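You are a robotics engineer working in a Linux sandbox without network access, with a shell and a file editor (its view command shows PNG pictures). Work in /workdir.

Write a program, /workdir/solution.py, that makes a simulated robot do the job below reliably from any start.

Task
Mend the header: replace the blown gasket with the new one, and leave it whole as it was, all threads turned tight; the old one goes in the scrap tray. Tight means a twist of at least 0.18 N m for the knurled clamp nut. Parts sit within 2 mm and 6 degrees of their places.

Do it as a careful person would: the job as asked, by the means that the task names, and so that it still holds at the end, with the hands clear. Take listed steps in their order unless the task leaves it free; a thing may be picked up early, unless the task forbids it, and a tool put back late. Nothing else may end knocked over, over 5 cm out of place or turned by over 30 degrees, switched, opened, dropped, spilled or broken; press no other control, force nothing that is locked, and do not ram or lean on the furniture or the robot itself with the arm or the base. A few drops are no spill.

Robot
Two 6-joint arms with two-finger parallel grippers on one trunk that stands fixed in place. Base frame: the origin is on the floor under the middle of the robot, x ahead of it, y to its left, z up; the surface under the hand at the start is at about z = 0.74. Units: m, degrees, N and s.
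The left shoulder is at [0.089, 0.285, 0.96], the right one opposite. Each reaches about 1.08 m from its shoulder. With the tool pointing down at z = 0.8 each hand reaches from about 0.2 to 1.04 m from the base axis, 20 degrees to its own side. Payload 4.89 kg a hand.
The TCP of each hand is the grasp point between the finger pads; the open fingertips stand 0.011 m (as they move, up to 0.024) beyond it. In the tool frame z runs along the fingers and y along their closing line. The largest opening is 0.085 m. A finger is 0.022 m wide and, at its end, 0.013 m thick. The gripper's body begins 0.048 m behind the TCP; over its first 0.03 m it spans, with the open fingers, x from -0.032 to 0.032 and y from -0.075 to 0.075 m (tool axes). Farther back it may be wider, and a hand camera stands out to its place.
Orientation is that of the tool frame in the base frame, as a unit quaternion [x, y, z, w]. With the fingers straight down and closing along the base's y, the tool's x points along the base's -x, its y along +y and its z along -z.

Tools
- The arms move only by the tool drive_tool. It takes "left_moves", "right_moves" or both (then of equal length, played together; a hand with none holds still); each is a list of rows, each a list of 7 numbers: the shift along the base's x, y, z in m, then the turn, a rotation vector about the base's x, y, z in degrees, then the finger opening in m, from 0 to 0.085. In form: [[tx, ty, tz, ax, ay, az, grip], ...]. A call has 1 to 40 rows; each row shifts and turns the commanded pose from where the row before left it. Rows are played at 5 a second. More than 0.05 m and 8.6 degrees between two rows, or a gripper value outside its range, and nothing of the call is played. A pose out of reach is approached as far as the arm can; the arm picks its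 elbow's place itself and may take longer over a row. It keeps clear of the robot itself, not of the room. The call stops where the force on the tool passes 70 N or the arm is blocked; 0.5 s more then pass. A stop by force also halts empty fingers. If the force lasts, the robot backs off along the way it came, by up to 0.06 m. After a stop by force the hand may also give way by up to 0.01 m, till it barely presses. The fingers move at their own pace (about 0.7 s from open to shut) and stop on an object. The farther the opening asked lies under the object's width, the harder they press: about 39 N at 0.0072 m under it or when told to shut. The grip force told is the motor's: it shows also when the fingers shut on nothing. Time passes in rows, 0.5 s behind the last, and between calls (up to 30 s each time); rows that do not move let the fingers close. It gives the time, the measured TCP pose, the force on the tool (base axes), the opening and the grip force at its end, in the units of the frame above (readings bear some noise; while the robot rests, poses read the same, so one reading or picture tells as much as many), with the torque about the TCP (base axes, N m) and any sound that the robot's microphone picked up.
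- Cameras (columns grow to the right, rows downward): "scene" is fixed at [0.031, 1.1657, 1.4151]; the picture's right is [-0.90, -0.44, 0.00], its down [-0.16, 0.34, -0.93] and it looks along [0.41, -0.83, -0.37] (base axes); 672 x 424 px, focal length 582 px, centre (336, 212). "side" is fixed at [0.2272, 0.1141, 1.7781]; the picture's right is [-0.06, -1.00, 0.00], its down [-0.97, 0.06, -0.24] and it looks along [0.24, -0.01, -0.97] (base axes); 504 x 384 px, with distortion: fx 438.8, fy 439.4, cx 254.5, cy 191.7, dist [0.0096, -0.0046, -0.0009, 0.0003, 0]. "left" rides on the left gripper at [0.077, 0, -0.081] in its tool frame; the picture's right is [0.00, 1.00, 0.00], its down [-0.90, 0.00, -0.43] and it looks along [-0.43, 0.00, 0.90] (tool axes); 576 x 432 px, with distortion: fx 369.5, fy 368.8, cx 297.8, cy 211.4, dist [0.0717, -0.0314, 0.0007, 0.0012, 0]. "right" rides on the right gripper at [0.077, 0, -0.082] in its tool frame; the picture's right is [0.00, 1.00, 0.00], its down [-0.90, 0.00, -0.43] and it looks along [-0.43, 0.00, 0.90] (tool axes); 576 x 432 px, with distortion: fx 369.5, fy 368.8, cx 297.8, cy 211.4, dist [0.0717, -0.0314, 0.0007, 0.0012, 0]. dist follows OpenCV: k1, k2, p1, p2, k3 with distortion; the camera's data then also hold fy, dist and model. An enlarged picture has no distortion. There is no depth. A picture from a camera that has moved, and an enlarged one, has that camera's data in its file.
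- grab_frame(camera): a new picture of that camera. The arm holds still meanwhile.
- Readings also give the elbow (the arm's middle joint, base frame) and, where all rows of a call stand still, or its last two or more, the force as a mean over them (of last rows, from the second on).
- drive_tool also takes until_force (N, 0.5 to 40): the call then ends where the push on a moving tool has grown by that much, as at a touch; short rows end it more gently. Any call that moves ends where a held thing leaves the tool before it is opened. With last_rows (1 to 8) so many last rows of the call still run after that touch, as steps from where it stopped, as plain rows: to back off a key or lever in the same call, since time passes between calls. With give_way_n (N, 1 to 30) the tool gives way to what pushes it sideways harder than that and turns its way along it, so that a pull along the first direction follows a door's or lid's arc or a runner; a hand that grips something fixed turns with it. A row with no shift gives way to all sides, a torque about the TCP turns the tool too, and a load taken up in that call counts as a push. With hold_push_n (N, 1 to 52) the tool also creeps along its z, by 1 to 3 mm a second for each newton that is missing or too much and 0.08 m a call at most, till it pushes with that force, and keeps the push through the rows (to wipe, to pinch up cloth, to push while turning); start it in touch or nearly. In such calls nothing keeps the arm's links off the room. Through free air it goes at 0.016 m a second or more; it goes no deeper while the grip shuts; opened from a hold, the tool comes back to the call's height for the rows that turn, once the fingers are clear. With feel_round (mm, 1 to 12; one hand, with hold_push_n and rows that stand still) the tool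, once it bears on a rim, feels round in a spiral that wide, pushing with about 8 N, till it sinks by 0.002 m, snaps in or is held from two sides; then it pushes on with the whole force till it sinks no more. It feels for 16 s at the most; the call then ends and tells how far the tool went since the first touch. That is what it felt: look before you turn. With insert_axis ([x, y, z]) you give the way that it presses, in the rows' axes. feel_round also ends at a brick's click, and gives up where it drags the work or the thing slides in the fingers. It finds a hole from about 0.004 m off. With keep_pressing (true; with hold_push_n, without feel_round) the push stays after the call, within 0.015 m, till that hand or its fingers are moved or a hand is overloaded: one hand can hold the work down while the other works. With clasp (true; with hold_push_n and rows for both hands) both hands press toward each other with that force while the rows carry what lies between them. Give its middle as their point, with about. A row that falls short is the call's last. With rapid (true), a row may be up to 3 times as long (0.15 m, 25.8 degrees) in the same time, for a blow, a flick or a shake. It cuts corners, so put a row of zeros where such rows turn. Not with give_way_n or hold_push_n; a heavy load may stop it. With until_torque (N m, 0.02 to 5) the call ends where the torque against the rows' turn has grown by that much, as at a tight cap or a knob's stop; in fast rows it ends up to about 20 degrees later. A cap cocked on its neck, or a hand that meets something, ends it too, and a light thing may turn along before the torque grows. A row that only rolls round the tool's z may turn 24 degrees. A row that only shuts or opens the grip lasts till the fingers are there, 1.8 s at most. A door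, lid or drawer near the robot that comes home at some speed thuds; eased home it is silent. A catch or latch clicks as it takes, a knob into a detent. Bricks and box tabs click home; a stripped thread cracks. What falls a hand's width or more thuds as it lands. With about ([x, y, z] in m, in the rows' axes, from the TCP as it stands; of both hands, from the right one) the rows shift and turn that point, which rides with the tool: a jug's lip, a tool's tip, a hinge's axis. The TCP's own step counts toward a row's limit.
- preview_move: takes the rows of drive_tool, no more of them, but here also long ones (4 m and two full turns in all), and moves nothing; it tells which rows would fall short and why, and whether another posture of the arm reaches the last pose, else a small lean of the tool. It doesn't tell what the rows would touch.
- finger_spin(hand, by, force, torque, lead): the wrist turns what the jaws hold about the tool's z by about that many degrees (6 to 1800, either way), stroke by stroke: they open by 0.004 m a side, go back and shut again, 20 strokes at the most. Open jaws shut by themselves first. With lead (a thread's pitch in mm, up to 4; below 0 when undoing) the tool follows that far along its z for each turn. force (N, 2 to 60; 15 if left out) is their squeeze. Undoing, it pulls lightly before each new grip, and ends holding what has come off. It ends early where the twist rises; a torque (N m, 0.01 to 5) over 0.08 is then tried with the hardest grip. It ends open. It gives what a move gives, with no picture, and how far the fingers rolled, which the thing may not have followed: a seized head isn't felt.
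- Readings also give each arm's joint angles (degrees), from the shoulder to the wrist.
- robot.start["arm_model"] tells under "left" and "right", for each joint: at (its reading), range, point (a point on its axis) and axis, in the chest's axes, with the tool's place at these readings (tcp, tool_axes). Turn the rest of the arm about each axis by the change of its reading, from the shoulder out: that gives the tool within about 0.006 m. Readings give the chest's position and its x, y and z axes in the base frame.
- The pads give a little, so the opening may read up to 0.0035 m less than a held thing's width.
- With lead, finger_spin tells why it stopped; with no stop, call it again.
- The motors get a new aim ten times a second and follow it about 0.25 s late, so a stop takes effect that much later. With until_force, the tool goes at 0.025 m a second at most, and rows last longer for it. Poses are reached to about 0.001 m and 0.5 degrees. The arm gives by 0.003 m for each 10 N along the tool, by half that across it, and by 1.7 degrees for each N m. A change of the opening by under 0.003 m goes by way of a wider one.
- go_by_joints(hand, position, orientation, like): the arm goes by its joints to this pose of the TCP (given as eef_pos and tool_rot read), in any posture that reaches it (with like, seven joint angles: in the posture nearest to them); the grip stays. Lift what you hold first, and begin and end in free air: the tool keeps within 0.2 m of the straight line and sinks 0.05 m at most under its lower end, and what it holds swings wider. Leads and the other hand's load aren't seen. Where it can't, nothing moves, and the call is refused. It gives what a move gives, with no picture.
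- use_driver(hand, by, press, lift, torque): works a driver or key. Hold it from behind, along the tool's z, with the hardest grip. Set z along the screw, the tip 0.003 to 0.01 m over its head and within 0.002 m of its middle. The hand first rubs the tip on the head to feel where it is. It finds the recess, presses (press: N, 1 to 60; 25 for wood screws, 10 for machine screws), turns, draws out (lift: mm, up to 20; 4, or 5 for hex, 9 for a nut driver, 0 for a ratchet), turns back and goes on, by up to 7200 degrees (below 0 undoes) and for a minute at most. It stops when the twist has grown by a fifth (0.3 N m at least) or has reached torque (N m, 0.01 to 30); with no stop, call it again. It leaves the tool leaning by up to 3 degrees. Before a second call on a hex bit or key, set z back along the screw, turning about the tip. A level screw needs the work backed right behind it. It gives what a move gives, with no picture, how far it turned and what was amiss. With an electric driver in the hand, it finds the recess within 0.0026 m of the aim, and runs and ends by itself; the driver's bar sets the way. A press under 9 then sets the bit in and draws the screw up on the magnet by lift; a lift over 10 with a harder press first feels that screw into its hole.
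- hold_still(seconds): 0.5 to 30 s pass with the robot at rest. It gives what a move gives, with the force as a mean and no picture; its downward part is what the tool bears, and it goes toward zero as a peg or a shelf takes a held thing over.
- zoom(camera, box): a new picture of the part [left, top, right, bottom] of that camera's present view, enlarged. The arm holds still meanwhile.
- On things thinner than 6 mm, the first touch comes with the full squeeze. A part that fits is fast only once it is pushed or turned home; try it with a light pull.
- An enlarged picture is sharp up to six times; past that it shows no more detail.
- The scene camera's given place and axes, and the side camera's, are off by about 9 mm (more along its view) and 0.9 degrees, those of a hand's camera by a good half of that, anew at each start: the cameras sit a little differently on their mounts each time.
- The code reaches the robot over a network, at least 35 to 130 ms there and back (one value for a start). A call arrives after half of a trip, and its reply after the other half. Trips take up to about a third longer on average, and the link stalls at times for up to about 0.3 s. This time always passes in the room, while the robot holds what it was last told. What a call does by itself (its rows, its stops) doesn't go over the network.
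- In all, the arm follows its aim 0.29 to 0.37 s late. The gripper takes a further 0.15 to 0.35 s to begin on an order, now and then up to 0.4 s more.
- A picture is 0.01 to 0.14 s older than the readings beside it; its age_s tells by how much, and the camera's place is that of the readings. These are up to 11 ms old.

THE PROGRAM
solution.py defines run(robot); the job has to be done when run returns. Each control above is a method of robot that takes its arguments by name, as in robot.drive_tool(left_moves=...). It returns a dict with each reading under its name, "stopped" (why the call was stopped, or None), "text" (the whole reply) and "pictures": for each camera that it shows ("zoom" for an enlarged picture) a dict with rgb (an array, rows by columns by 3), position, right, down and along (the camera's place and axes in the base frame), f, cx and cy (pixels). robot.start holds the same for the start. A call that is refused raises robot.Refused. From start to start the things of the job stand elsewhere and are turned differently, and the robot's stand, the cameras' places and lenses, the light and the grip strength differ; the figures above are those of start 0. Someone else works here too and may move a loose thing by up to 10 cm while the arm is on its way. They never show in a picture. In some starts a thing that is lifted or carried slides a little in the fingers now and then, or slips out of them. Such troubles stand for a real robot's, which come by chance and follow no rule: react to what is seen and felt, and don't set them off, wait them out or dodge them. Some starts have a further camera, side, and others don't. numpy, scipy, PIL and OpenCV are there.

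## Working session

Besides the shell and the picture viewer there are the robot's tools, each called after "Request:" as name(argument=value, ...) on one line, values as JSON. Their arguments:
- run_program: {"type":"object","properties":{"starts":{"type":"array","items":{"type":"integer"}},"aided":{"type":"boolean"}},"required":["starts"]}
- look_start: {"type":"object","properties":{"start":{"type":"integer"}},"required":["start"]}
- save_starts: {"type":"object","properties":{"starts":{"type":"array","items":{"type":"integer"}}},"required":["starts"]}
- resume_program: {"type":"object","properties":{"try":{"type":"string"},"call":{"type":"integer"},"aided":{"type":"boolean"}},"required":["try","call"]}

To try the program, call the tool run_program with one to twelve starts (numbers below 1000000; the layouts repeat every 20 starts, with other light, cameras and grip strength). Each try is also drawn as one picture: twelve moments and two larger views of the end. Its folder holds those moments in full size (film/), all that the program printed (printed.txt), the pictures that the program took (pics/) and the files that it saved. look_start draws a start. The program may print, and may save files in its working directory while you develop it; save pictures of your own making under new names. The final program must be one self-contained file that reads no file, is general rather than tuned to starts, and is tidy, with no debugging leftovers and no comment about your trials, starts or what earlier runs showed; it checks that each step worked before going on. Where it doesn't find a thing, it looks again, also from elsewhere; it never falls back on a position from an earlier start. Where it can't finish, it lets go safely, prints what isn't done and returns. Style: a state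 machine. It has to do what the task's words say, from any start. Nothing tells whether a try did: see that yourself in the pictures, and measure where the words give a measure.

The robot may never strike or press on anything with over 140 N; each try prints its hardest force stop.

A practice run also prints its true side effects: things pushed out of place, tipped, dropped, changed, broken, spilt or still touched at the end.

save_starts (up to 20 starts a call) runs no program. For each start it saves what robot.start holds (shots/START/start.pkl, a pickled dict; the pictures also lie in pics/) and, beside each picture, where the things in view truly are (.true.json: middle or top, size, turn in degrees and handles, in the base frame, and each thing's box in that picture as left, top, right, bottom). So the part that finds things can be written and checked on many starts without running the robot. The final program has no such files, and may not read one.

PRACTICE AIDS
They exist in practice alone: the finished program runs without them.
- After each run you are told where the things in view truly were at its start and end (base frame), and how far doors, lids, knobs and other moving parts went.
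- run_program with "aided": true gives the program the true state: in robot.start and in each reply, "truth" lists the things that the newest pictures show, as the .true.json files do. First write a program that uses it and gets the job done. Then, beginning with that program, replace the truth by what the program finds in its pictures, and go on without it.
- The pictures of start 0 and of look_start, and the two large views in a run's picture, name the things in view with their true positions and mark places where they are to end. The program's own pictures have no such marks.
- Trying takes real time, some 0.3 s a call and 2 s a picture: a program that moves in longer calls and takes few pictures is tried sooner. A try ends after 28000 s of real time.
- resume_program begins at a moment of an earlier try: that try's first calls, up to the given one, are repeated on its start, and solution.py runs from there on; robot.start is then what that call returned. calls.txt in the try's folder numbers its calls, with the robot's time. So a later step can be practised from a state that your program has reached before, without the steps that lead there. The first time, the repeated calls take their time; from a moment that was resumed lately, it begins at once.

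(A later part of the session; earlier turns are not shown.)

View /workdir/pics/m.png

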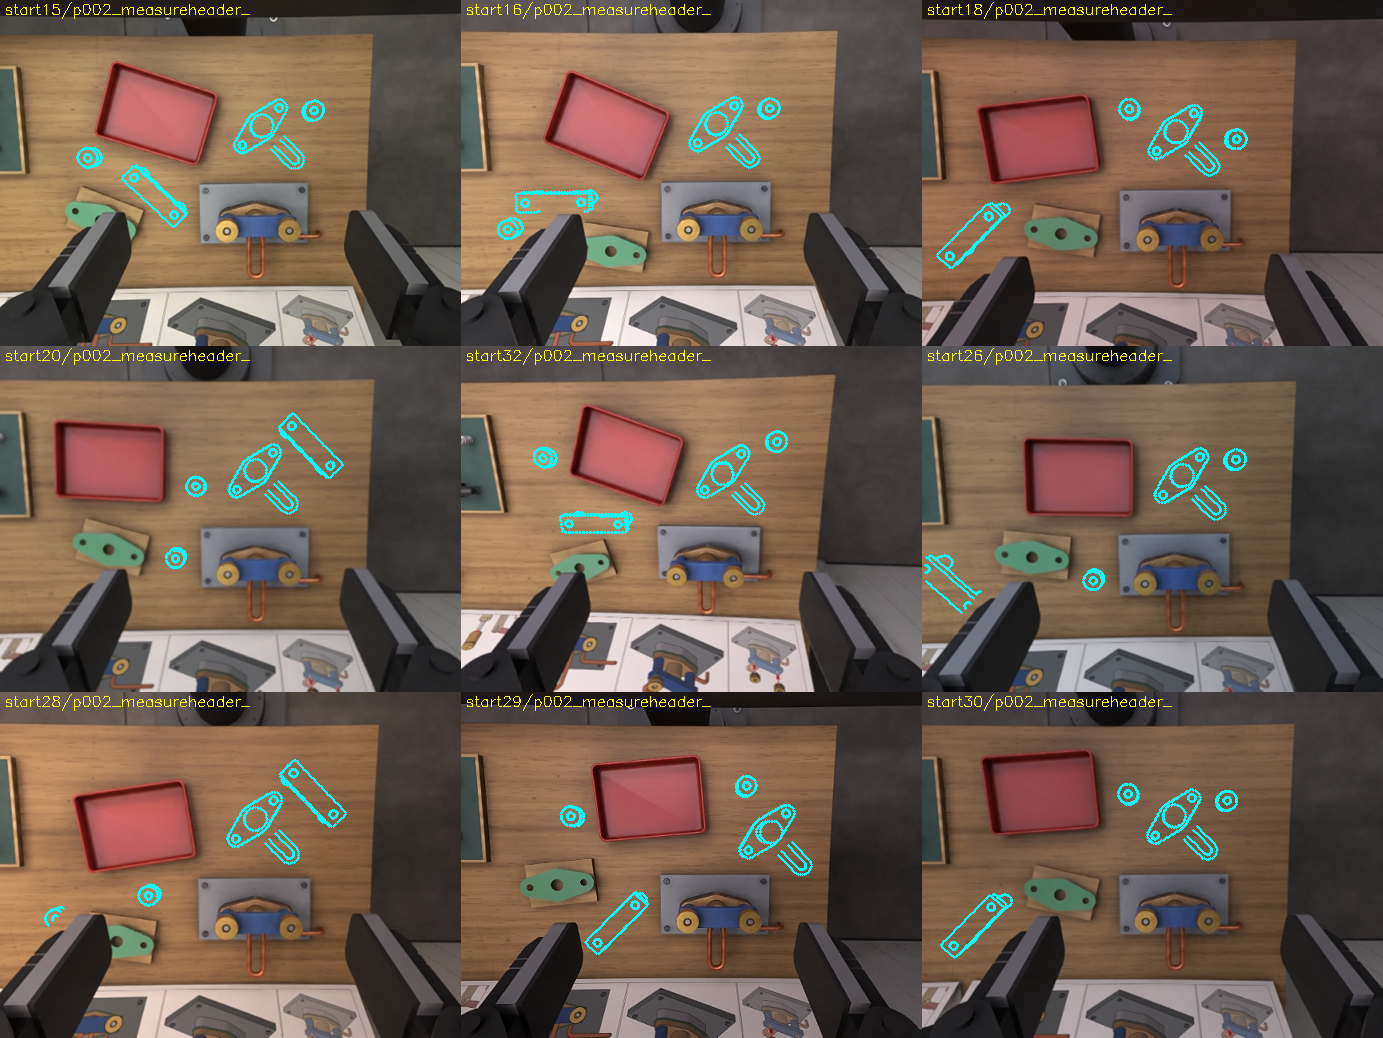

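```bash
cd /workdir/dev; wc -l *.py *.sh; cat mks.sh; cat geo.py shapes.py
```

```text
   167 arm.py
    33 ba.py
    72 base.py
    56 bench.py
    31 cam.py
    13 data.py
     1 drops.py
    21 e1.py
    18 e10.py
    24 e2.py
    12 e3.py
    56 e4.py
    27 e5.py
    35 e6.py
    53 e7.py
   147 e8.py
   179 e9.py
     8 ed.py
    14 ev.py
   162 geo.py
    82 hook.py
   637 job.py
    42 kin.py
     6 lg.py
    64 lib.py
    16 mk.py
   155 mon.py
    13 mont.py
   189 motion.py
    20 o1.py
     6 o2.py
    18 o3.py
   233 see.py
   124 shapes.py
    22 t1.py
    26 t10.py
    14 t11.py
     8 t12.py
     6 t13.py
     8 t1r.py
    15 t2.py
    32 t3.py
    14 t4.py
    23 t5.py
    16 t6.py
    31 t7.py
    19 t7b.py
    18 t8.py
     7 t9.py
    17 tr.py
     3 mks.sh
  3013 total
#!/bin/sh
# mks.sh [extra files]: builds solution.py
cd /workdir/dev; cat geo.py shapes.py see.py motion.py bench.py job.py "$@" > ../solution.py; python3 -m py_compile ../solution.py && wc -l ../solution.py
"""Mends the header: nuts, yoke and casting off, the blown gasket to the scrap tray, the new one on, all back and tight.

The left hand does the work and its camera all the looking. Things are found by fitting their outlines to pictures.
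"""
from collections import namedtuple
from contextlib import suppress
from copy import copy
from itertools import chain, islice

import numpy as np
import cv2
from scipy import ndimage
from scipy.optimize import least_squares
from scipy.spatial.transform import Rotation as Rot

MM = 0.001
UP = np.array([0.0, 0.0, 1.0])
DOWN = Rot.from_quat([0, 1, 0, 0])


# ---------------------------------------------------------------- geometry

def turn(axis, degrees):
    return Rot.from_euler(axis, degrees, degrees=True)


def unit(v):
    return v / np.linalg.norm(v, axis=-1, keepdims=True)


class Pose:
    """A place and an orientation."""

    def __init__(self, p=(0, 0, 0), R=Rot.identity()):
        self.p, self.R = np.array(p, float), R

    def __mul__(self, other):
        return Pose(self.apply(other.p), self.R * other.R)

    def inv(self):
        return Pose(-self.R.inv().apply(self.p), self.R.inv())

    def apply(self, points):
        return np.asarray(points) @ self.R.as_matrix().T + self.p

    def raised(self, dz):
        return Pose(self.p + UP * dz, self.R)

    def nudged(self, step, axes):
        """Shifted along and turned about these axes (mm, degrees)."""
        return Pose(self.p + axes.apply(step[:3]) * MM, Rot.from_rotvec(axes.apply(step[3:]), degrees=True) * self.R)

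    def turned(self, R, about):
        return Pose(about + R.apply(self.p - about), R * self.R)

    def apart(self, other):
        return np.linalg.norm(self.p - other.p)

    def angle(self, other):
        return np.degrees((self.R * other.R.inv()).magnitude())

    @property
    def yaw(self):
        x = self.R.apply([1, 0, 0])
        return np.degrees(np.arctan2(x[1], x[0]))

    @property
    def tilt(self):
        return np.degrees(np.arccos(np.clip(self.R.apply(UP)[2], -1, 1)))


def outline(circles, spacing=2.0):
    """Evenly spaced points round the convex hull of circles (x, y, radius)."""
    angle = np.linspace(0, 2 * np.pi, 96, endpoint=False)
    points = np.vstack([[x, y] + r * np.c_[np.cos(angle), np.sin(angle)] for x, y, r in circles])
    hull = points[cv2.convexHull(points.astype(np.float32), returnPoints=False).ravel()]
    hull = np.vstack([hull, hull[:1]])
    way = np.r_[0, np.cumsum(np.linalg.norm(np.diff(hull, axis=0), axis=1))]
    at = np.linspace(0, way[-1], max(20, int(way[-1] / spacing)), endpoint=False)
    return np.c_[np.interp(at, way, hull[:, 0]), np.interp(at, way, hull[:, 1])]


def rounded_box(a, b, r, x=0, y=0):
    return [(x + i * (a - r), y + j * (b - r), r) for i in (-1, 1) for j in (-1, 1)]


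def ring(circles, z, spacing=2.0):
    """Rows of point, tangent and radius (none) along a level outline; drawn in mm, given in m."""
    xy = outline(circles, spacing)
    along = unit(np.roll(xy, -1, 0) - np.roll(xy, 1, 0))
    return np.c_[xy * MM, np.full(len(xy), z * MM), along, np.zeros((len(xy), 2))]


def flanks(line, radius):
    """The two outlines of a round rod that runs along a line."""
    return np.vstack([np.c_[line[:, :6], np.full(len(line), side * radius * MM)] for side in (-1, 1)])


class Prism:
    """An upright convex body: the hull of some circles between two heights (mm)."""

    def __init__(self, circles, low, high):
        self.circles, self.low, self.high = circles, low, high
        angle = np.linspace(0, 2 * np.pi, 24, endpoint=False)
        sides = np.c_[np.cos(angle), np.sin(angle)]
        reach = np.max([sides @ [x, y] + r for x, y, r in circles], axis=0)
        self.normals = np.vstack([np.c_[sides, np.zeros(24)], UP, -UP])
        self.limits = np.r_[reach, high, -low] * MM

    def rims(self, spacing=2.0):
        return np.vstack([ring(self.circles, z, spacing) for z in (self.low, self.high)])

    def core(self):
        """Points deep inside the body."""
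        points = ring(self.circles, (self.low + self.high) / 2, 10)[:, :3]
        return (points + points.mean(0)) / 2

    def flanks(self):
        (x, y, radius), = self.circles
        return flanks(np.array([[x * MM, y * MM, z * MM, *UP] for z in np.arange(self.low + 1, self.high, 2)]), radius)

    def distance(self, points):
        return (points @ self.normals.T - self.limits).max(-1)

    def hides(self, points, eye, grown):
        """Which points lie in or behind the body, seen from the eye."""
        room = self.limits + grown - points @ self.normals.T
        rate = (eye - points) @ self.normals.T
        at = room / np.where(np.abs(rate) < 1e-9, 1e-9, rate)
        enter = np.where(rate < -1e-9, at, 0).max(-1)
        leave = np.where(rate >= -1e-9, at, 1).min(-1)
        return enter < leave


class Shape:
    """What a thing looks like: solid bodies, edges, and patches of known colour."""

    def __init__(self, bodies, edges, paint=(), period=180):
        self.bodies, self.edges, self.period = bodies, np.vstack(edges), period
        self.points = np.vstack([body.rims(6) for body in bodies])[:, :3]
        self.core = np.vstack([body.core() for body in bodies])
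        self.middle = self.points.mean(0)
        self.size = np.linalg.norm(self.points, axis=1).max()
        self.paint = [(colour, points[:, :3]) for colour, points in paint]

    def bottom(self, pose):
        return pose.apply(self.points)[:, 2].min()

    def distance(self, points):
        return np.min([body.distance(points) for body in self.bodies], axis=0)

    def edges_from(self, eye):
        """Points and tangents of the edges that are in sight from there."""
        points, along, radius = np.split(self.edges, [3, 6], axis=1)
        across = np.cross(along, unit(eye - points))
        sine = np.linalg.norm(across, axis=1)
        points = points + radius * across / np.maximum(sine, 1e-6)[:, None]
        seen = (sine > 0.35) & ~self.hides(points, eye)
        return points[seen], along[seen]

    def hides(self, points, eye, grown=-0.7 * MM):
        return np.any([body.hides(points, eye, grown) for body in self.bodies], axis=0)


# ---------------------------------------------------------------- the things of the job
# Drawn in mm, with the origin in the middle of the underside and x along the line of the studs.

BENCH_Z = 0.74
STUDS = (-35, 35)
SEAT, STUD_TOP, PITCH = 30 * MM, 90 * MM, 1.25 * MM


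def lozenge(middle, end):
    return [(0, 0, middle)] + [(x, 0, end) for x in STUDS]


def holes(radius, *heights, at=STUDS):
    return [ring([(x, 0, radius)], z, 1.0) for x in at for z in heights]


def gasket_shape(colour):
    sheet = Prism(lozenge(22, 13), 0, 2)
    return Shape([sheet], [ring(sheet.circles, 2), *holes(4.4, 2), *holes(7.7, 2, at=[0])],
                 [(colour, ring(lozenge(17, 9), 2, 5))])


def loop(z):
    """The middle line of the casting's copper loop."""
    line = ring(rounded_box(9, 30, 9, y=42.5), z)
    return line[line[:, 1] > 30 * MM]


def casting_shape():
    flange, boss = Prism(lozenge(19.8, 10.8), 0.2, 8.7), Prism([(0, 0, 14)], 8.7, 31.7)
    tube = Prism(rounded_box(12, 33, 11, y=43), 17.5, 18.5)
    return Shape([flange, boss, tube], [flange.rims(), boss.rims(), boss.flanks(), flanks(loop(18), 3.3), *holes(4.8, 0.2, 8.7)],
                 [("copper", loop(18))], 360)


def yoke_shape():
    bar = Prism(rounded_box(45.9, 12, 3), 25, 33.6)
    legs = [Prism([(x, 0, 9)], 0, 25) for x in STUDS]
    return Shape([bar, *legs], [bar.rims(), *[ring(leg.circles, 0) for leg in legs], *[leg.flanks() for leg in legs],
                                *holes(4.6, 0, 33.6)], [("blue", ring(rounded_box(43, 8, 2), 29.5, 5))])


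def nut_shape():
    body, collar = Prism([(0, 0, 12.45)], 5, 16.1), Prism([(0, 0, 8)], 0, 5)
    return Shape([body, collar], [body.rims(1.5), body.flanks(), ring(collar.circles, 0, 1.5), collar.flanks(),
                                  *holes(4.5, 0, 16, at=[0])], [("brass", ring([(0, 0, 9.5)], 11))], 1)


def tray_shape():
    rim = rounded_box(69, 49, 7)
    walls = ([Prism(rounded_box(66, 1.5, 1, y=y), 0, 21.5) for y in (-47.5, 47.5)]
             + [Prism(rounded_box(1.5, 46, 1, x=x), 0, 21.5) for x in (-67.5, 67.5)])
    return Shape([Prism(rim, 0, 3), *walls], [ring(rim, 21.5, 4)],
                 [("red", ring(rounded_box(a, a - 20, 5), 22, 12)) for a in (64, 45)])


def base_shape():
    """The fixed part of the header: plate, seat, studs and feed pipe."""
    bodies = [Prism(rounded_box(75, 42, 1), 0, 10), Prism(lozenge(20, 11), 10, 29),
              *[Prism([(x, 0, 4)], 29, 90) for x in STUDS], Prism([(-30, 29, 5), (-100, 29, 5)], 0, 26)]
    return Shape(bodies, [bodies[0].rims()])


def header_shape():
    """The header when it is whole."""
    plate, bar = Prism(rounded_box(75, 42, 1), 0, 10), Prism(rounded_box(46, 12, 3), 66, 75)
    nuts = [Prism([(x, 0, 12.4)], 75, 91) for x in STUDS]
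    others = [Prism(lozenge(22, 13), 10, 41), Prism([(0, 0, 14)], 41, 66)] + [Prism([(x, 0, 9)], 41, 66) for x in STUDS]
    return Shape([plate, bar, *nuts, *others],
                 [ring(plate.circles, 10, 4), bar.rims(3), *[ring(nut.circles, 91, 1.5) for nut in nuts], *holes(4.5, 91)],
                 [("blue", ring(rounded_box(18, 8, 2), 75)), ("copper", loop(50))], 360)


def fingers(opening):
    """The two fingers and their knuckles, in the tool's frame."""
    side, tip = opening / MM / 2, fingertip(opening) / MM
    bodies = [Prism(rounded_box(a, b, 1, y=way * (side + b + gap)), low, high) for way in (-1, 1)
              for a, b, gap, low, high in ((11, 6.5, 0, -30, tip), (19, 22, 3, -70, tip - 48))]
    return Shape(bodies, [body.rims(8) for body in bodies])


def fingertip(opening):
    """How far the fingertips stand beyond the TCP."""
    return np.interp(opening, [0.026, 0.044, 0.056, 0.085], [23.7, 22, 19.6, 11]) * MM


def block(low, high, spacing):
    """Points that fill a box; drawn in mm, given in m."""
    sides = [np.linspace(a, b, int(np.ceil((b - a) / spacing)) + 1) for a, b in zip(low, high)]
    return np.stack(np.meshgrid(*sides), -1).reshape(-1, 3) * MM


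def finger_points(opening):
    side, tip = opening / MM / 2, fingertip(opening) / MM
    points = np.vstack([block((-11, side, z), (11, side + 13, z), 8) for z in (tip, tip - 15, tip - 30)])
    return np.vstack([points, points * [1, -1, 1]])


def hand_points(opening):
    """The knuckles, the gripper's body, the camera and the wrist, in the tool's frame."""
    side = opening / MM / 2 + 33
    return np.vstack([block((-15, -side, -22), (15, side, -22), 15), block((-32, -68, -78), (32, 68, -48), 22),
                      block((55, -22, -105), (100, 22, -66), 20), block((-40, -40, -280), (40, 40, -110), 40)])


HEADER, BASE = header_shape(), base_shape()
REST = Shape([Prism(rounded_box(46, 31, 1), 0, 8), Prism(rounded_box(24, 12, 1), 8, 17)], [ring(rounded_box(45, 30, 1), 8)])
REST_TOP, TRAY_FLOOR = 18 * MM, 4 * MM
PAD = 16 * MM  # how far beyond the TCP the pads take a part

# A kind of part: its shape; how high over its underside the TCP holds it; the opening before and in the grip;
# the height of its place on the header; the ways it can lie (roll, pitch, height over the bench);
# and the point by which it is turned up, with the fingers closing along its x, when it has fallen over.
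Kind = namedtuple("Kind", "shape hold wide tight seat lies handle")
FLAT = ((0, 0, 0), (0, 0, REST_TOP), (0, 0, SEAT))
NUT = Kind(nut_shape(), 28 * MM, 0.039, 0.016, 75 * MM, ((0, 0, 0), (50, 0, 0), (90, 0, 0), (180, 0, 0)), (0, 0, 10.5))
YOKE = Kind(yoke_shape(), 47.5 * MM, 0.04, 0.008, 41 * MM, ((0, 0, 0), (84, 0, 0), (180, 0, 0)), (35, 0, 5.5))
CASTING = Kind(casting_shape(), 47.5 * MM, 0.042, 0.014, 32 * MM,
               ((0, 0, 0), (104, -14, 0), (104, 14, 0), (180, 0, 0)), (0, 45, 18))
OLD_GASKET = Kind(gasket_shape("rust"), 15 * MM, 0.056, 0.036, SEAT, FLAT, None)
NEW_GASKET = Kind(gasket_shape("green"), 16 * MM, 0.056, 0.036, SEAT, FLAT, None)
TRAY = Kind(tray_shape(), None, None, None, None, FLAT[:1], None)
```

```bash
cd /workdir/dev; cat see.py
```

```text
# ---------------------------------------------------------------- pictures

WOOD = np.array([0.26, -0.32])
# Each colour's shades: log(red / green) and log(blue / green) as against the bench's, and how far they may stray.
COLOURS = {"wood": [(0, 0, 0.1, 0.12)], "green": [(-0.68, 0.08, 0.25, 0.25)], "blue": [(-0.6, 0.78, 0.3, 0.3)],
           "red": [(0.7, 0.26, 0.45, 0.25)], "copper": [(0.32, -0.12, 0.2, 0.2)],
           "rust": [(0.04, 0.21, 0.17, 0.13)], "steel": [(-0.26, 0.38, 0.14, 0.14)],
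           "brass": [(-0.24, -0.1, 0.13, 0.17), (-0.02, -0.3, 0.14, 0.16), (0.14, -0.6, 0.12, 0.25)]}
FINE = (1.3, 0.8, 0.8)
Sighting = namedtuple("Sighting", "pose support")


def best_of(sightings):
    return max(filter(None, sightings), key=lambda seen: seen.support, default=None)


def sample(image, uv):
    uv = uv.astype(np.float32)
    return cv2.remap(image, uv[..., 0], uv[..., 1], cv2.INTER_LINEAR, borderMode=cv2.BORDER_REPLICATE)


def camera_pose(picture):
    axes = np.array([picture["right"], picture["down"], picture["along"]], float).T
    return Pose(picture["position"], Rot.from_matrix(axes))


def hidden(points, eye, screens):
    """Which points lie behind one of these things (shape and pose)."""
    backs = [(shape, pose.inv()) for shape, pose in screens]
    return np.any([shape.hides(back.apply(points), back.apply(eye), 0.7 * MM) for shape, back in backs], axis=0)


class View:
    """A picture of the hand camera, and the things known to stand in the way in it."""

    def __init__(self, picture, hand, opening, mount, wood):
        self.rgb, self.hand = np.ascontiguousarray(picture["rgb"]), hand
        self.lens = np.array([[picture["f"], 0, picture["cx"] - 0.5],
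                              [0, picture.get("fy", picture["f"]), picture["cy"] - 0.5], [0, 0, 1.0]])
        self.distortion = np.array(picture.get("dist", np.zeros(5)), float)
        smooth = cv2.GaussianBlur(self.rgb.astype(np.float32) / 255, (0, 0), 0.7)
        self.lab = cv2.cvtColor(smooth, cv2.COLOR_RGB2Lab) * np.float32([1, 1.5, 1.5])
        self.tint = np.log((smooth[..., ::2] + 0.02) / (smooth[..., 1:2] + 0.02))
        self.wood = wood
        self.screens = [(fingers(opening), hand)]
        self.set_mount(mount)

    def set_mount(self, mount):
        camera = self.hand * mount
        self.eye, self.axes = camera.p, camera.R.as_matrix()

    def project(self, points):
        q = (points - self.eye) @ self.axes
        x, y = np.moveaxis(np.clip(q[..., :2] / np.maximum(q[..., 2:], 1e-3), -1.2, 1.2), -1, 0)
        k1, k2, p1, p2, k3 = self.distortion
        r2 = x * x + y * y
        gain = 1 + r2 * (k1 + r2 * (k2 + r2 * k3))
        bent = np.stack([x * gain + 2 * p1 * x * y + p2 * (r2 + 2 * x * x),
                         y * gain + 2 * p2 * x * y + p1 * (r2 + 2 * y * y)], -1)
        return bent * self.lens.diagonal()[:2] + self.lens[:2, 2]

    def rays(self, pixels):
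        """Lines of sight in the camera's own axes."""
        xy = cv2.undistortPoints(np.reshape(pixels, (-1, 1, 2)).astype(float), self.lens, self.distortion)[:, 0]
        return np.c_[xy, np.ones(len(xy))]

    def inside(self, uv):
        return ((uv > 4) & (uv < np.array(self.rgb.shape[1::-1]) - 5)).all(-1)

    def behind(self, things):
        """The same picture, with these things (shape and pose) known to be in the way too."""
        view = copy(self)
        view.screens = self.screens + things
        return view

    def shows(self, points):
        return self.inside(self.project(points)) & ~hidden(points, self.eye, self.screens)

    def colour(self, name, points):
        """How well the picture has this colour at these points, from 0 to 1."""
        uv = self.project(points).reshape(-1, points.shape[-2], 2)
        tint = sample(self.tint, uv) - self.wood
        stray = np.min([(((tint - shade[:2]) / shade[2:]) ** 2).sum(-1) for shade in COLOURS[name]], axis=0)
        return (self.inside(uv) / (1 + stray ** 3)).reshape(points.shape[:-1])

    def painted(self, shape, pose):
        """How well a thing in this pose has its colours."""
        seen = [(name, points[self.shows(pose.apply(points))]) for name, points in shape.paint]
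        matches = [self.colour(name, pose.apply(points)) for name, points in seen if len(points) > 2]
        return float(np.concatenate(matches).mean()) if matches else 0.0

    def edge_maps(self, grid):
        """For eight directions on a level grid, how clearly an edge runs that way."""
        uv = self.project(grid)
        gx, gy = [cv2.Sobel(sample(self.lab, uv), cv2.CV_32F, *order) / 4 for order in ((0, 1), (1, 0))]
        xx, xy, yy = (gx * gx).sum(-1), (gx * gy).sum(-1), (gy * gy).sum(-1)
        weight = (self.inside(uv) / (xx + yy + 1e-6) / (xx + yy + 7.0 ** 2)).astype(np.float32)
        ways = [(float(np.cos(a)), float(np.sin(a))) for a in np.arange(8) * np.pi / 8]
        return [cv2.GaussianBlur(cv2.dilate((s * s * xx - 2 * s * c * xy + c * c * yy) ** 2 * weight, np.ones((2, 2))), (3, 3), 0)
                for c, s in ways]

    def match_edges(self, shape, pose, reach):
        """Looks across each edge of a shape for the picture's nearest strong one.

        Gives the shape's points, their normals and the matches in the picture, and the matches' strengths (0 to 1).
        """
        points, tangents = shape.edges_from(pose.inv().apply(self.eye))
        seen = self.shows(pose.apply(points))
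        if not seen.any():
            return np.zeros((0, 3)), np.zeros((0, 2)), np.zeros((0, 2)), np.zeros(0)
        uv = self.project(pose.apply(points[seen]))
        along = unit(self.project(pose.apply(points[seen] + MM * tangents[seen])) - uv)
        normal = along[:, ::-1] * [1, -1]
        reach = max(1.5, reach * self.lens[0, 0] / np.linalg.norm(pose.p - self.eye))
        steps = np.arange(-int(2 * reach) - 3, int(2 * reach) + 4) / 2
        line = uv[:, None] + steps[:, None] * normal[:, None]
        profile = sum(sample(self.lab, line + aside * along[:, None]) for aside in (-1.2, 0, 1.2)) / 3
        slope = np.linalg.norm(profile[:, 4:] - profile[:, :-4], axis=-1)
        before, here, after, steps = slope[:, :-2], slope[:, 1:-1], slope[:, 2:], steps[3:-3]
        strength = here ** 2 / (here ** 2 + 4.0 ** 2) * ((here >= before) & (here > after))
        best = np.arange(len(uv)), (np.sqrt(here) * strength * np.exp(-(steps / reach) ** 2)).argmax(1)
        fine = (before - after)[best] / np.minimum((before - 2 * here + after)[best], -1e-6) / 4
        return points[seen], normal, uv + (steps[best[1]] + np.clip(fine, -0.25, 0.25))[:, None] * normal, strength[best]


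def calibrate(views, mount):
    """How the camera really sits on the hand, from features seen in several pictures; and how many agree."""
    sift = cv2.SIFT_create(1500, contrastThreshold=0.008, enable_precise_upscale=True)
    found = [sift.detectAndCompute(cv2.cvtColor(view.rgb, cv2.COLOR_RGB2GRAY), None) for view in views]
    rays = [view.rays([point.pt for point in points]) for view, (points, _) in zip(views, found)]
    pairs = []
    for i in range(len(views)):
        for j in range(i):
            alike = [a for a, b in cv2.BFMatcher().knnMatch(found[i][1], found[j][1], k=2) if a.distance < 0.7 * b.distance]
            if len(alike) > 8 and np.linalg.norm(views[i].eye - views[j].eye) > 0.01:
                pairs.append((views[i], views[j], rays[i][[m.queryIdx for m in alike]], rays[j][[m.trainIdx for m in alike]]))

    def misses(step):
        for view in views:
            view.set_mount(mount.nudged(step, mount.R))
        out = []
        for one, other, a, b in pairs:
            base = other.eye - one.eye
            line_a, line_b = np.cross(b @ other.axes.T, base) @ one.axes, np.cross(base, a @ one.axes.T) @ other.axes
            out.append((a * line_a).sum(1) / np.hypot(np.hypot(*line_a.T[:2]), np.hypot(*line_b.T[:2])))
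        return np.concatenate(out) * views[0].lens[0, 0]

    step = np.zeros(6)
    for pixels in (8, 3, 1, 0.4):
        step = least_squares(misses, step, loss="cauchy", f_scale=pixels, x_scale=[1, 1, 1, 0.2, 0.2, 0.2]).x
    return mount.nudged(step, mount.R), int((np.abs(misses(step)) < 1).sum())


def fit(views, shape, start, freedom, reaches=(3, 3, 2, 2, *FINE), axes=Rot.identity()):
    """Fits a shape's edges to pictures; freedom is how far the pose may be off along and about the axes (mm, degrees).

    Gives the pose and the share of the edges that the pictures bear out.
    """
    step, freedom = np.zeros(6), np.maximum(freedom, 1e-3)
    for reach in reaches:
        pose = start.nudged(step, axes)
        nearby = [start.nudged(step + 0.01 * way, axes) for way in np.eye(6)]
        rows = []
        for view in views:
            points, normal, found, strength = view.match_edges(shape, pose, reach * MM)
            size = np.linalg.norm(pose.p - view.eye) / view.lens[0, 0] / MM
            miss, *moved = [((found - view.project(at.apply(points))) * normal).sum(1) * size for at in (pose, *nearby)]
            rows.append(np.c_[miss, (miss - np.array(moved)).T / 0.01, strength, np.full(len(miss), size)])
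        rows = np.vstack(rows)
        if len(rows) < 0.15 * len(shape.edges):
            return Sighting(start, 0.0)
        miss, J, strength, size = rows[:, 0], rows[:, 1:7], rows[:, 7], rows[:, 8]
        change = np.zeros(6)
        for _ in range(4):
            weight = strength / (1 + ((miss - J @ change) / (0.35 * reach)) ** 2)
            change = np.linalg.solve((J.T * weight) @ J + np.diag(4 / freedom ** 2), (J.T * weight) @ miss - 4 * step / freedom ** 2)
        step = step + change
    borne_out = np.abs(miss - J @ change) < np.maximum(0.6, size)
    return Sighting(start.nudged(step, axes), float(np.mean(strength * borne_out)))


def sweep(view, shape, lying, half, count):
    """The likeliest poses of a thing that lies as given, but turned anyhow and up to half (m) away."""
    cell = max(1.5 * MM, half / 150)
    n, pad = int(half / cell), int(shape.size / cell) + 4
    steps = np.arange(-n - pad, n + pad + 1) * cell
    ground = np.stack(np.meshgrid(steps, steps, [0], indexing="ij"), -1)[:, :, 0] + lying.p
    maps = {}

    def layer(z, kind):
        level = round(z / 0.004)
        key = level, kind if kind in COLOURS else None
        if key not in maps:
            grid = ground + UP * level * 0.004
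            maps[key] = view.colour(kind, grid).astype(np.float32) if key[1] else view.edge_maps(grid)
        return maps[key] if key[1] else maps[key][kind]

    paint = [(name, point) for name, points in shape.paint for point in points]
    paint = paint[::1 + len(paint) // 30]
    best, best_yaw = np.zeros((2, 2 * n + 1, 2 * n + 1), np.float32)
    for yaw in np.arange(0, shape.period if lying.tilt % 180 < 1 else 360, np.degrees(min(0.3, 2.5 * cell / shape.size))):
        R = turn("z", yaw) * lying.R
        edges = np.hstack(shape.edges_from(R.inv().apply(view.eye - lying.p)))
        edges = edges[::1 + len(edges) // 130]
        along = R.apply(edges[:, 3:])
        ways = np.round(np.arctan2(along[:, 1], along[:, 0]) * 8 / np.pi).astype(int) % 8
        score = np.ones_like(best)
        for kinds, points, floor in ((ways.tolist(), edges[:, :3], 0), ([name for name, _ in paint], [p for _, p in paint], 0.3)):
            total = np.zeros_like(best)
            for kind, (x, y, z) in zip(kinds, R.apply(points)):
                i, j = pad + round(x / cell), pad + round(y / cell)
                total += layer(z, kind)[i:i + 2 * n + 1, j:j + 2 * n + 1]
            score *= floor + total / len(kinds)
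        best_yaw[score > best] = yaw
        best = np.maximum(best, score)
    peaks = np.argwhere(best == ndimage.maximum_filter(best, int(0.03 / cell)))
    peaks = peaks[np.argsort(-best[tuple(peaks.T)])[:count]]
    return [Pose(ground[i + pad, j + pad], turn("z", best_yaw[i, j]) * lying.R) for i, j in peaks if best[i, j] > 0.15]


def track(view, shape, expected, freedom, axes=Rot.identity()):
    """Fits a shape near where it is expected, starting afresh from all round while that fits better."""
    ways = np.diag(freedom)[np.greater(freedom, 2)]
    seen = fit([view], shape, expected, freedom, axes=axes)
    for _ in range(4):
        other = best_of(fit([view], shape, seen.pose.nudged(size * way, axes), freedom, (3, 2, 1.3, 0.8), axes)
                        for size in (0.6, -0.6, 1.4, -1.4) for way in ways if seen.support < 0.8)
        if not other or other.support < seen.support + 0.02:
            break
        seen = other
    return fit([view], shape, seen.pose, freedom, FINE, axes)
```

```bash
cd /workdir/dev; cat motion.py bench.py
```

```text
# ---------------------------------------------------------------- the arm

class Trouble(Exception):
    """The job cannot be carried on."""


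class Stopped(Trouble):
    """A move through free air did not get there."""


class Slipped(Exception):
    """What the hand held has left it."""


def hand_rotation(yaw, lean=0.0):
    """Fingers down, turned about the vertical and leant about their closing line."""
    return turn("z", yaw) * turn("y", lean) * DOWN


def lean_for(way):
    """The lean at which this direction, given in the tool's axes, points up."""
    return np.degrees(np.arctan2(way[0], -way[2]))


def upright(hand):
    """The same pose of the hand without its lean."""
    x, y, _ = hand.R.apply([0, 1, 0])
    return Pose(hand.p, hand_rotation(np.degrees(np.arctan2(-x, y))))


class Chain:
    """Kinematics of one arm, to know beforehand what it reaches."""

    def __init__(self, start, hand):
        model = start["arm_model"][hand]
        axes, origin = np.array(start["chest axes"], float), np.array(start["chest position"])
        self.used = [i for i, (low, high) in enumerate(model["range"]) if high > low]
        self.at = np.radians(model["at"])[self.used]
        self.range = np.array(model["range"])[self.used]
        self.point = origin + np.array(model["point"])[self.used] @ axes
        self.axis = np.array(model["axis"])[self.used] @ axes
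        self.tcp = origin + np.array(model["tcp"]) @ axes
        self.frame = (np.array(model["tool_axes"]) @ axes).T

    def forward(self, q):
        """The tool's place and axes, and the joints' places and axes."""
        R, t, points, axes = np.eye(3), np.zeros(3), [], []
        turns = Rot.from_rotvec(self.axis * (q - self.at)[:, None]).as_matrix()
        for point, axis, joint in zip(self.point, self.axis, turns):
            points.append(R @ point + t)
            axes.append(R @ axis)
            t, R = t + R @ (point - joint @ point), R @ joint
        p = R @ self.tcp + t
        return p, R @ self.frame, np.array(points), np.array(axes)

    def solve(self, pose, margin=8.0):
        """Joint angles for a pose, or None if it is not reached with some margin and the wrist high enough."""
        q = self.at.copy()
        for _ in range(30):
            at, frame, points, axes = self.forward(q)
            miss = np.r_[pose.p - at, Rot.from_matrix(pose.R.as_matrix() @ frame.T).as_rotvec()]
            if np.abs(miss).max() < 1e-3:
                q = np.degrees(q)
                q[-1] = (q[-1] + 180) % 360 - 180
                inside = (q > self.range[:, 0] + margin) & (q < self.range[:, 1] - margin)
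                return q if inside.all() and points[:-1, 2].min() > BENCH_Z + 0.135 else None
            J = np.hstack([np.cross(axes, at - points), axes]).T
            step = np.linalg.solve(J.T @ J + 1e-4 * np.eye(len(q)), J.T @ miss)
            q += step * min(1, 0.3 / max(np.abs(step[:-1]).max(), 1e-9))
        return None

    def heading(self, q):
        """The hand's turn about the vertical, not wrapped round."""
        return q[0] * self.axis[0, 2] + q[-1] * self.axis[-1, 2]


class Arm:
    """One arm: keeps track of the commanded pose (aim) and moves to absolute ones."""

    def __init__(self, robot, hand):
        self.robot, self.hand = robot, hand
        self.chain = Chain(robot.start, hand)
        self.reply = robot.start
        self.grip = min(0.085, self.read("opening"))
        self.aim = self.pose
        self.loaded = False

    def read(self, name):
        return self.reply[f"{self.hand}_{name}"]

    @property
    def pose(self):
        return Pose(self.read("eef_pos"), Rot.from_quat(self.read("tool_rot")))

    @property
    def joints(self):
        return np.array(self.read("joint angles"))[self.chain.used]

    @property
    def holding(self):
        return self.read("grasp_force") > 8 and self.read("opening") > self.grip + 0.003

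    def reaches(self, pose):
        return self.chain.solve(pose) is not None

    def drive(self, rows, **options):
        """Plays rows; returns why they were stopped, or None."""
        rows = np.array(rows, float)
        self.grip = rows[-1, 6]
        for first in range(0, len(rows), 40):
            part, start = rows[first:first + 40], self.aim
            self.reply = self.robot.drive_tool(**{f"{self.hand}_moves": part.tolist()}, **options)
            stopped, way, R = self.reply["stopped"], part[:, :3].sum(0), start.R
            for row in part:
                R = Rot.from_rotvec(row[3:6], degrees=True) * R
            self.aim = Pose(start.p + way, R)
            if not stopped and ("short by" in self.reply["text"] or np.linalg.norm(self.aim.p - self.pose.p) > 0.012):
                stopped = "fell short"
            if stopped and "row's line" in stopped and way.any() and np.abs(part[:, 3:6]).sum() < 0.5:
                self.aim = Pose(start.p + way * np.dot(self.pose.p - start.p, way) / np.dot(way, way), start.R)
            elif stopped:
                self.aim = self.pose
            if self.loaded and not self.holding:
                raise Slipped
            if stopped:
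                return stopped
        return None

    def still(self, grip=None):
        return [[0, 0, 0, 0, 0, 0, self.grip if grip is None else grip]]

    def move(self, goal, step=0.04, rest=0, **options):
        """A straight move; the wrist turns the way that stays within its range."""
        way, yaw, tilt = goal.p - self.aim.p, 0.0, (self.aim.R.inv() * goal.R).as_rotvec()
        if np.linalg.norm(tilt) > 0.1:
            q = self.chain.solve(goal, 0)
            if q is None:
                return "out of reach"
            yaw = self.chain.heading(q) - self.chain.heading(self.joints)
            tilt = (self.aim.R.inv() * turn("z", -yaw) * goal.R).as_rotvec()
        n = int(np.ceil(max(1, np.linalg.norm(way) / step, (abs(yaw) + np.degrees(np.linalg.norm(tilt))) / 8)))
        turned = [turn("z", yaw * i / n) * self.aim.R * Rot.from_rotvec(tilt * i / n) for i in range(n + 1)]
        rows = [[*way / n, *(b * a.inv()).as_rotvec(degrees=True), self.grip] for a, b in zip(turned, turned[1:])]
        return self.drive(rows + self.still() * rest, **options)

    def go(self, goal, step=0.04, rest=0):
        """A move through free air."""
        stopped = self.move(goal, step, rest)
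        if stopped:
            raise Stopped(f"a move was stopped ({stopped})")

    def feel(self, z, force, step=0.002):
        """Goes up or down to a height; true if it met something on the way."""
        return bool(self.move(self.aim.raised(z - self.aim.p[2]), step, until_force=force))

    def settle(self, point, level=False):
        """Takes out what the joints' friction leaves of a move; if level, sideways only."""
        for _ in range(3):
            miss = (point - self.pose.p) * [1, 1, not level]
            if np.linalg.norm(miss) < 0.0006:
                break
            self.drive([[*0.7 * miss, 0, 0, 0, self.grip]])

    def roll(self, degrees, lead=0.0, grip=None, pace=23.5):
        """Rows that turn the hand about the vertical, following a thread of this lead."""
        n = int(np.ceil(max(1, abs(degrees) / pace)))
        return [[0, 0, lead * degrees / 360 / n, 0, 0, degrees / n, self.grip if grip is None else grip]] * n

    def wrist_room(self, sense):
        """Degrees that the wrist can still turn about the vertical in this sense."""
        way = sense * self.chain.axis[-1, 2]
        return abs(self.chain.range[-1][int(way > 0)]) - 8 - way * self.joints[-1]

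    def open(self, opening):
        self.loaded = False
        self.drive(self.still(opening))

    def shut(self, opening):
        """Shuts the fingers; true if they hold something."""
        self.drive(self.still(opening))
        return self.holding

    def tighten(self, torque):
        """Turns the nut between the fingers on; true if its twist rose to the torque."""
        self.reply = self.robot.finger_spin(hand=self.hand, by=200, lead=PITCH / MM, torque=torque)
        self.aim, self.grip = self.pose, min(0.085, self.read("opening"))
        return "torque asked" in (self.reply["stopped"] or "")


# ---------------------------------------------------------------- the bench

def clearance(points, things):
    """How far each point is from the nearest of these things (shape and pose), up to 3 cm."""
    room = np.full(points.shape[:-1], 0.03)
    for shape, pose in things:
        near = np.linalg.norm(points - pose.p, axis=-1) < shape.size + 0.03
        room[near] = np.minimum(room[near], shape.distance(pose.inv().apply(points[near])))
    return room


class Bench:
    """A map of the bare wood round the header; all else counts as rising steeply from its rim."""

    CELL, HALF = 0.005, 90

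    def __init__(self, centre, views, standing):
        self.corner = centre - np.array([1, 1, 0]) * self.CELL * self.HALF
        steps = np.arange(2 * self.HALF + 1) * self.CELL
        self.grid = np.stack(np.meshgrid(steps, steps, [0], indexing="ij"), -1)[:, :, 0] + self.corner
        bare, other = np.zeros((2, len(steps), len(steps)), bool)
        for view in views:
            seen, wood = view.behind(standing).shows(self.grid), view.colour("wood", self.grid) > 0.2
            bare |= seen & wood
            other |= seen & ~wood
        under = clearance(self.grid, standing) < 0.012
        patches, _ = ndimage.label(ndimage.binary_opening(ndimage.binary_closing(bare & ~other | under), iterations=2))
        self.open = patches == patches[self.HALF, self.HALF]
        self.beyond = (ndimage.distance_transform_edt(~self.open) - ndimage.distance_transform_edt(self.open)) * self.CELL
        self.blocked = []

    def beyond_rim(self, points):
        """How far points are outside the bare wood; below zero over it."""
        i, j, _ = np.moveaxis(np.clip(np.round((points - self.corner) / self.CELL).astype(int), 0, 2 * self.HALF), -1, 0)
        return self.beyond[i, j]

    def room(self, points, standing):
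        """How far a set of points keeps from everything but the bare wood."""
        beyond, height = self.beyond_rim(points), points[..., 2] - self.corner[2]
        rim = np.maximum(-beyond, (height - 0.015 - 1.5 * beyond) / 1.8)
        return np.minimum(rim, clearance(points, standing + self.blocked)).min(-1)

    def spots(self, points, yaws, standing):
        """Poses on the bench at which a set of points has room, the best first."""
        inland = ndimage.distance_transform_edt(ndimage.binary_fill_holes(self.open)) * self.CELL
        places, inland = self.grid[::2, ::2].reshape(-1, 3), inland[::2, ::2].ravel()
        remote = 0.03 * np.linalg.norm(places - self.grid[self.HALF, self.HALF], axis=1) - 0.25 * np.minimum(inland, 0.09)
        bare = self.room(places[:, None], standing) > 0.015
        places, remote, found = places[bare], remote[bare], []
        for rank, yaw in enumerate(yaws):
            room = self.room(places[:, None] + turn("z", yaw).apply(points), standing)
            cost = remote - np.minimum(room, 0.02) + 0.002 * rank / len(yaws)
            found += [(cost[i], i, yaw) for i in np.flatnonzero(room > 0.006)]
        return (Pose(places[i], turn("z", yaw)) for _, i, yaw in sorted(found))
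```

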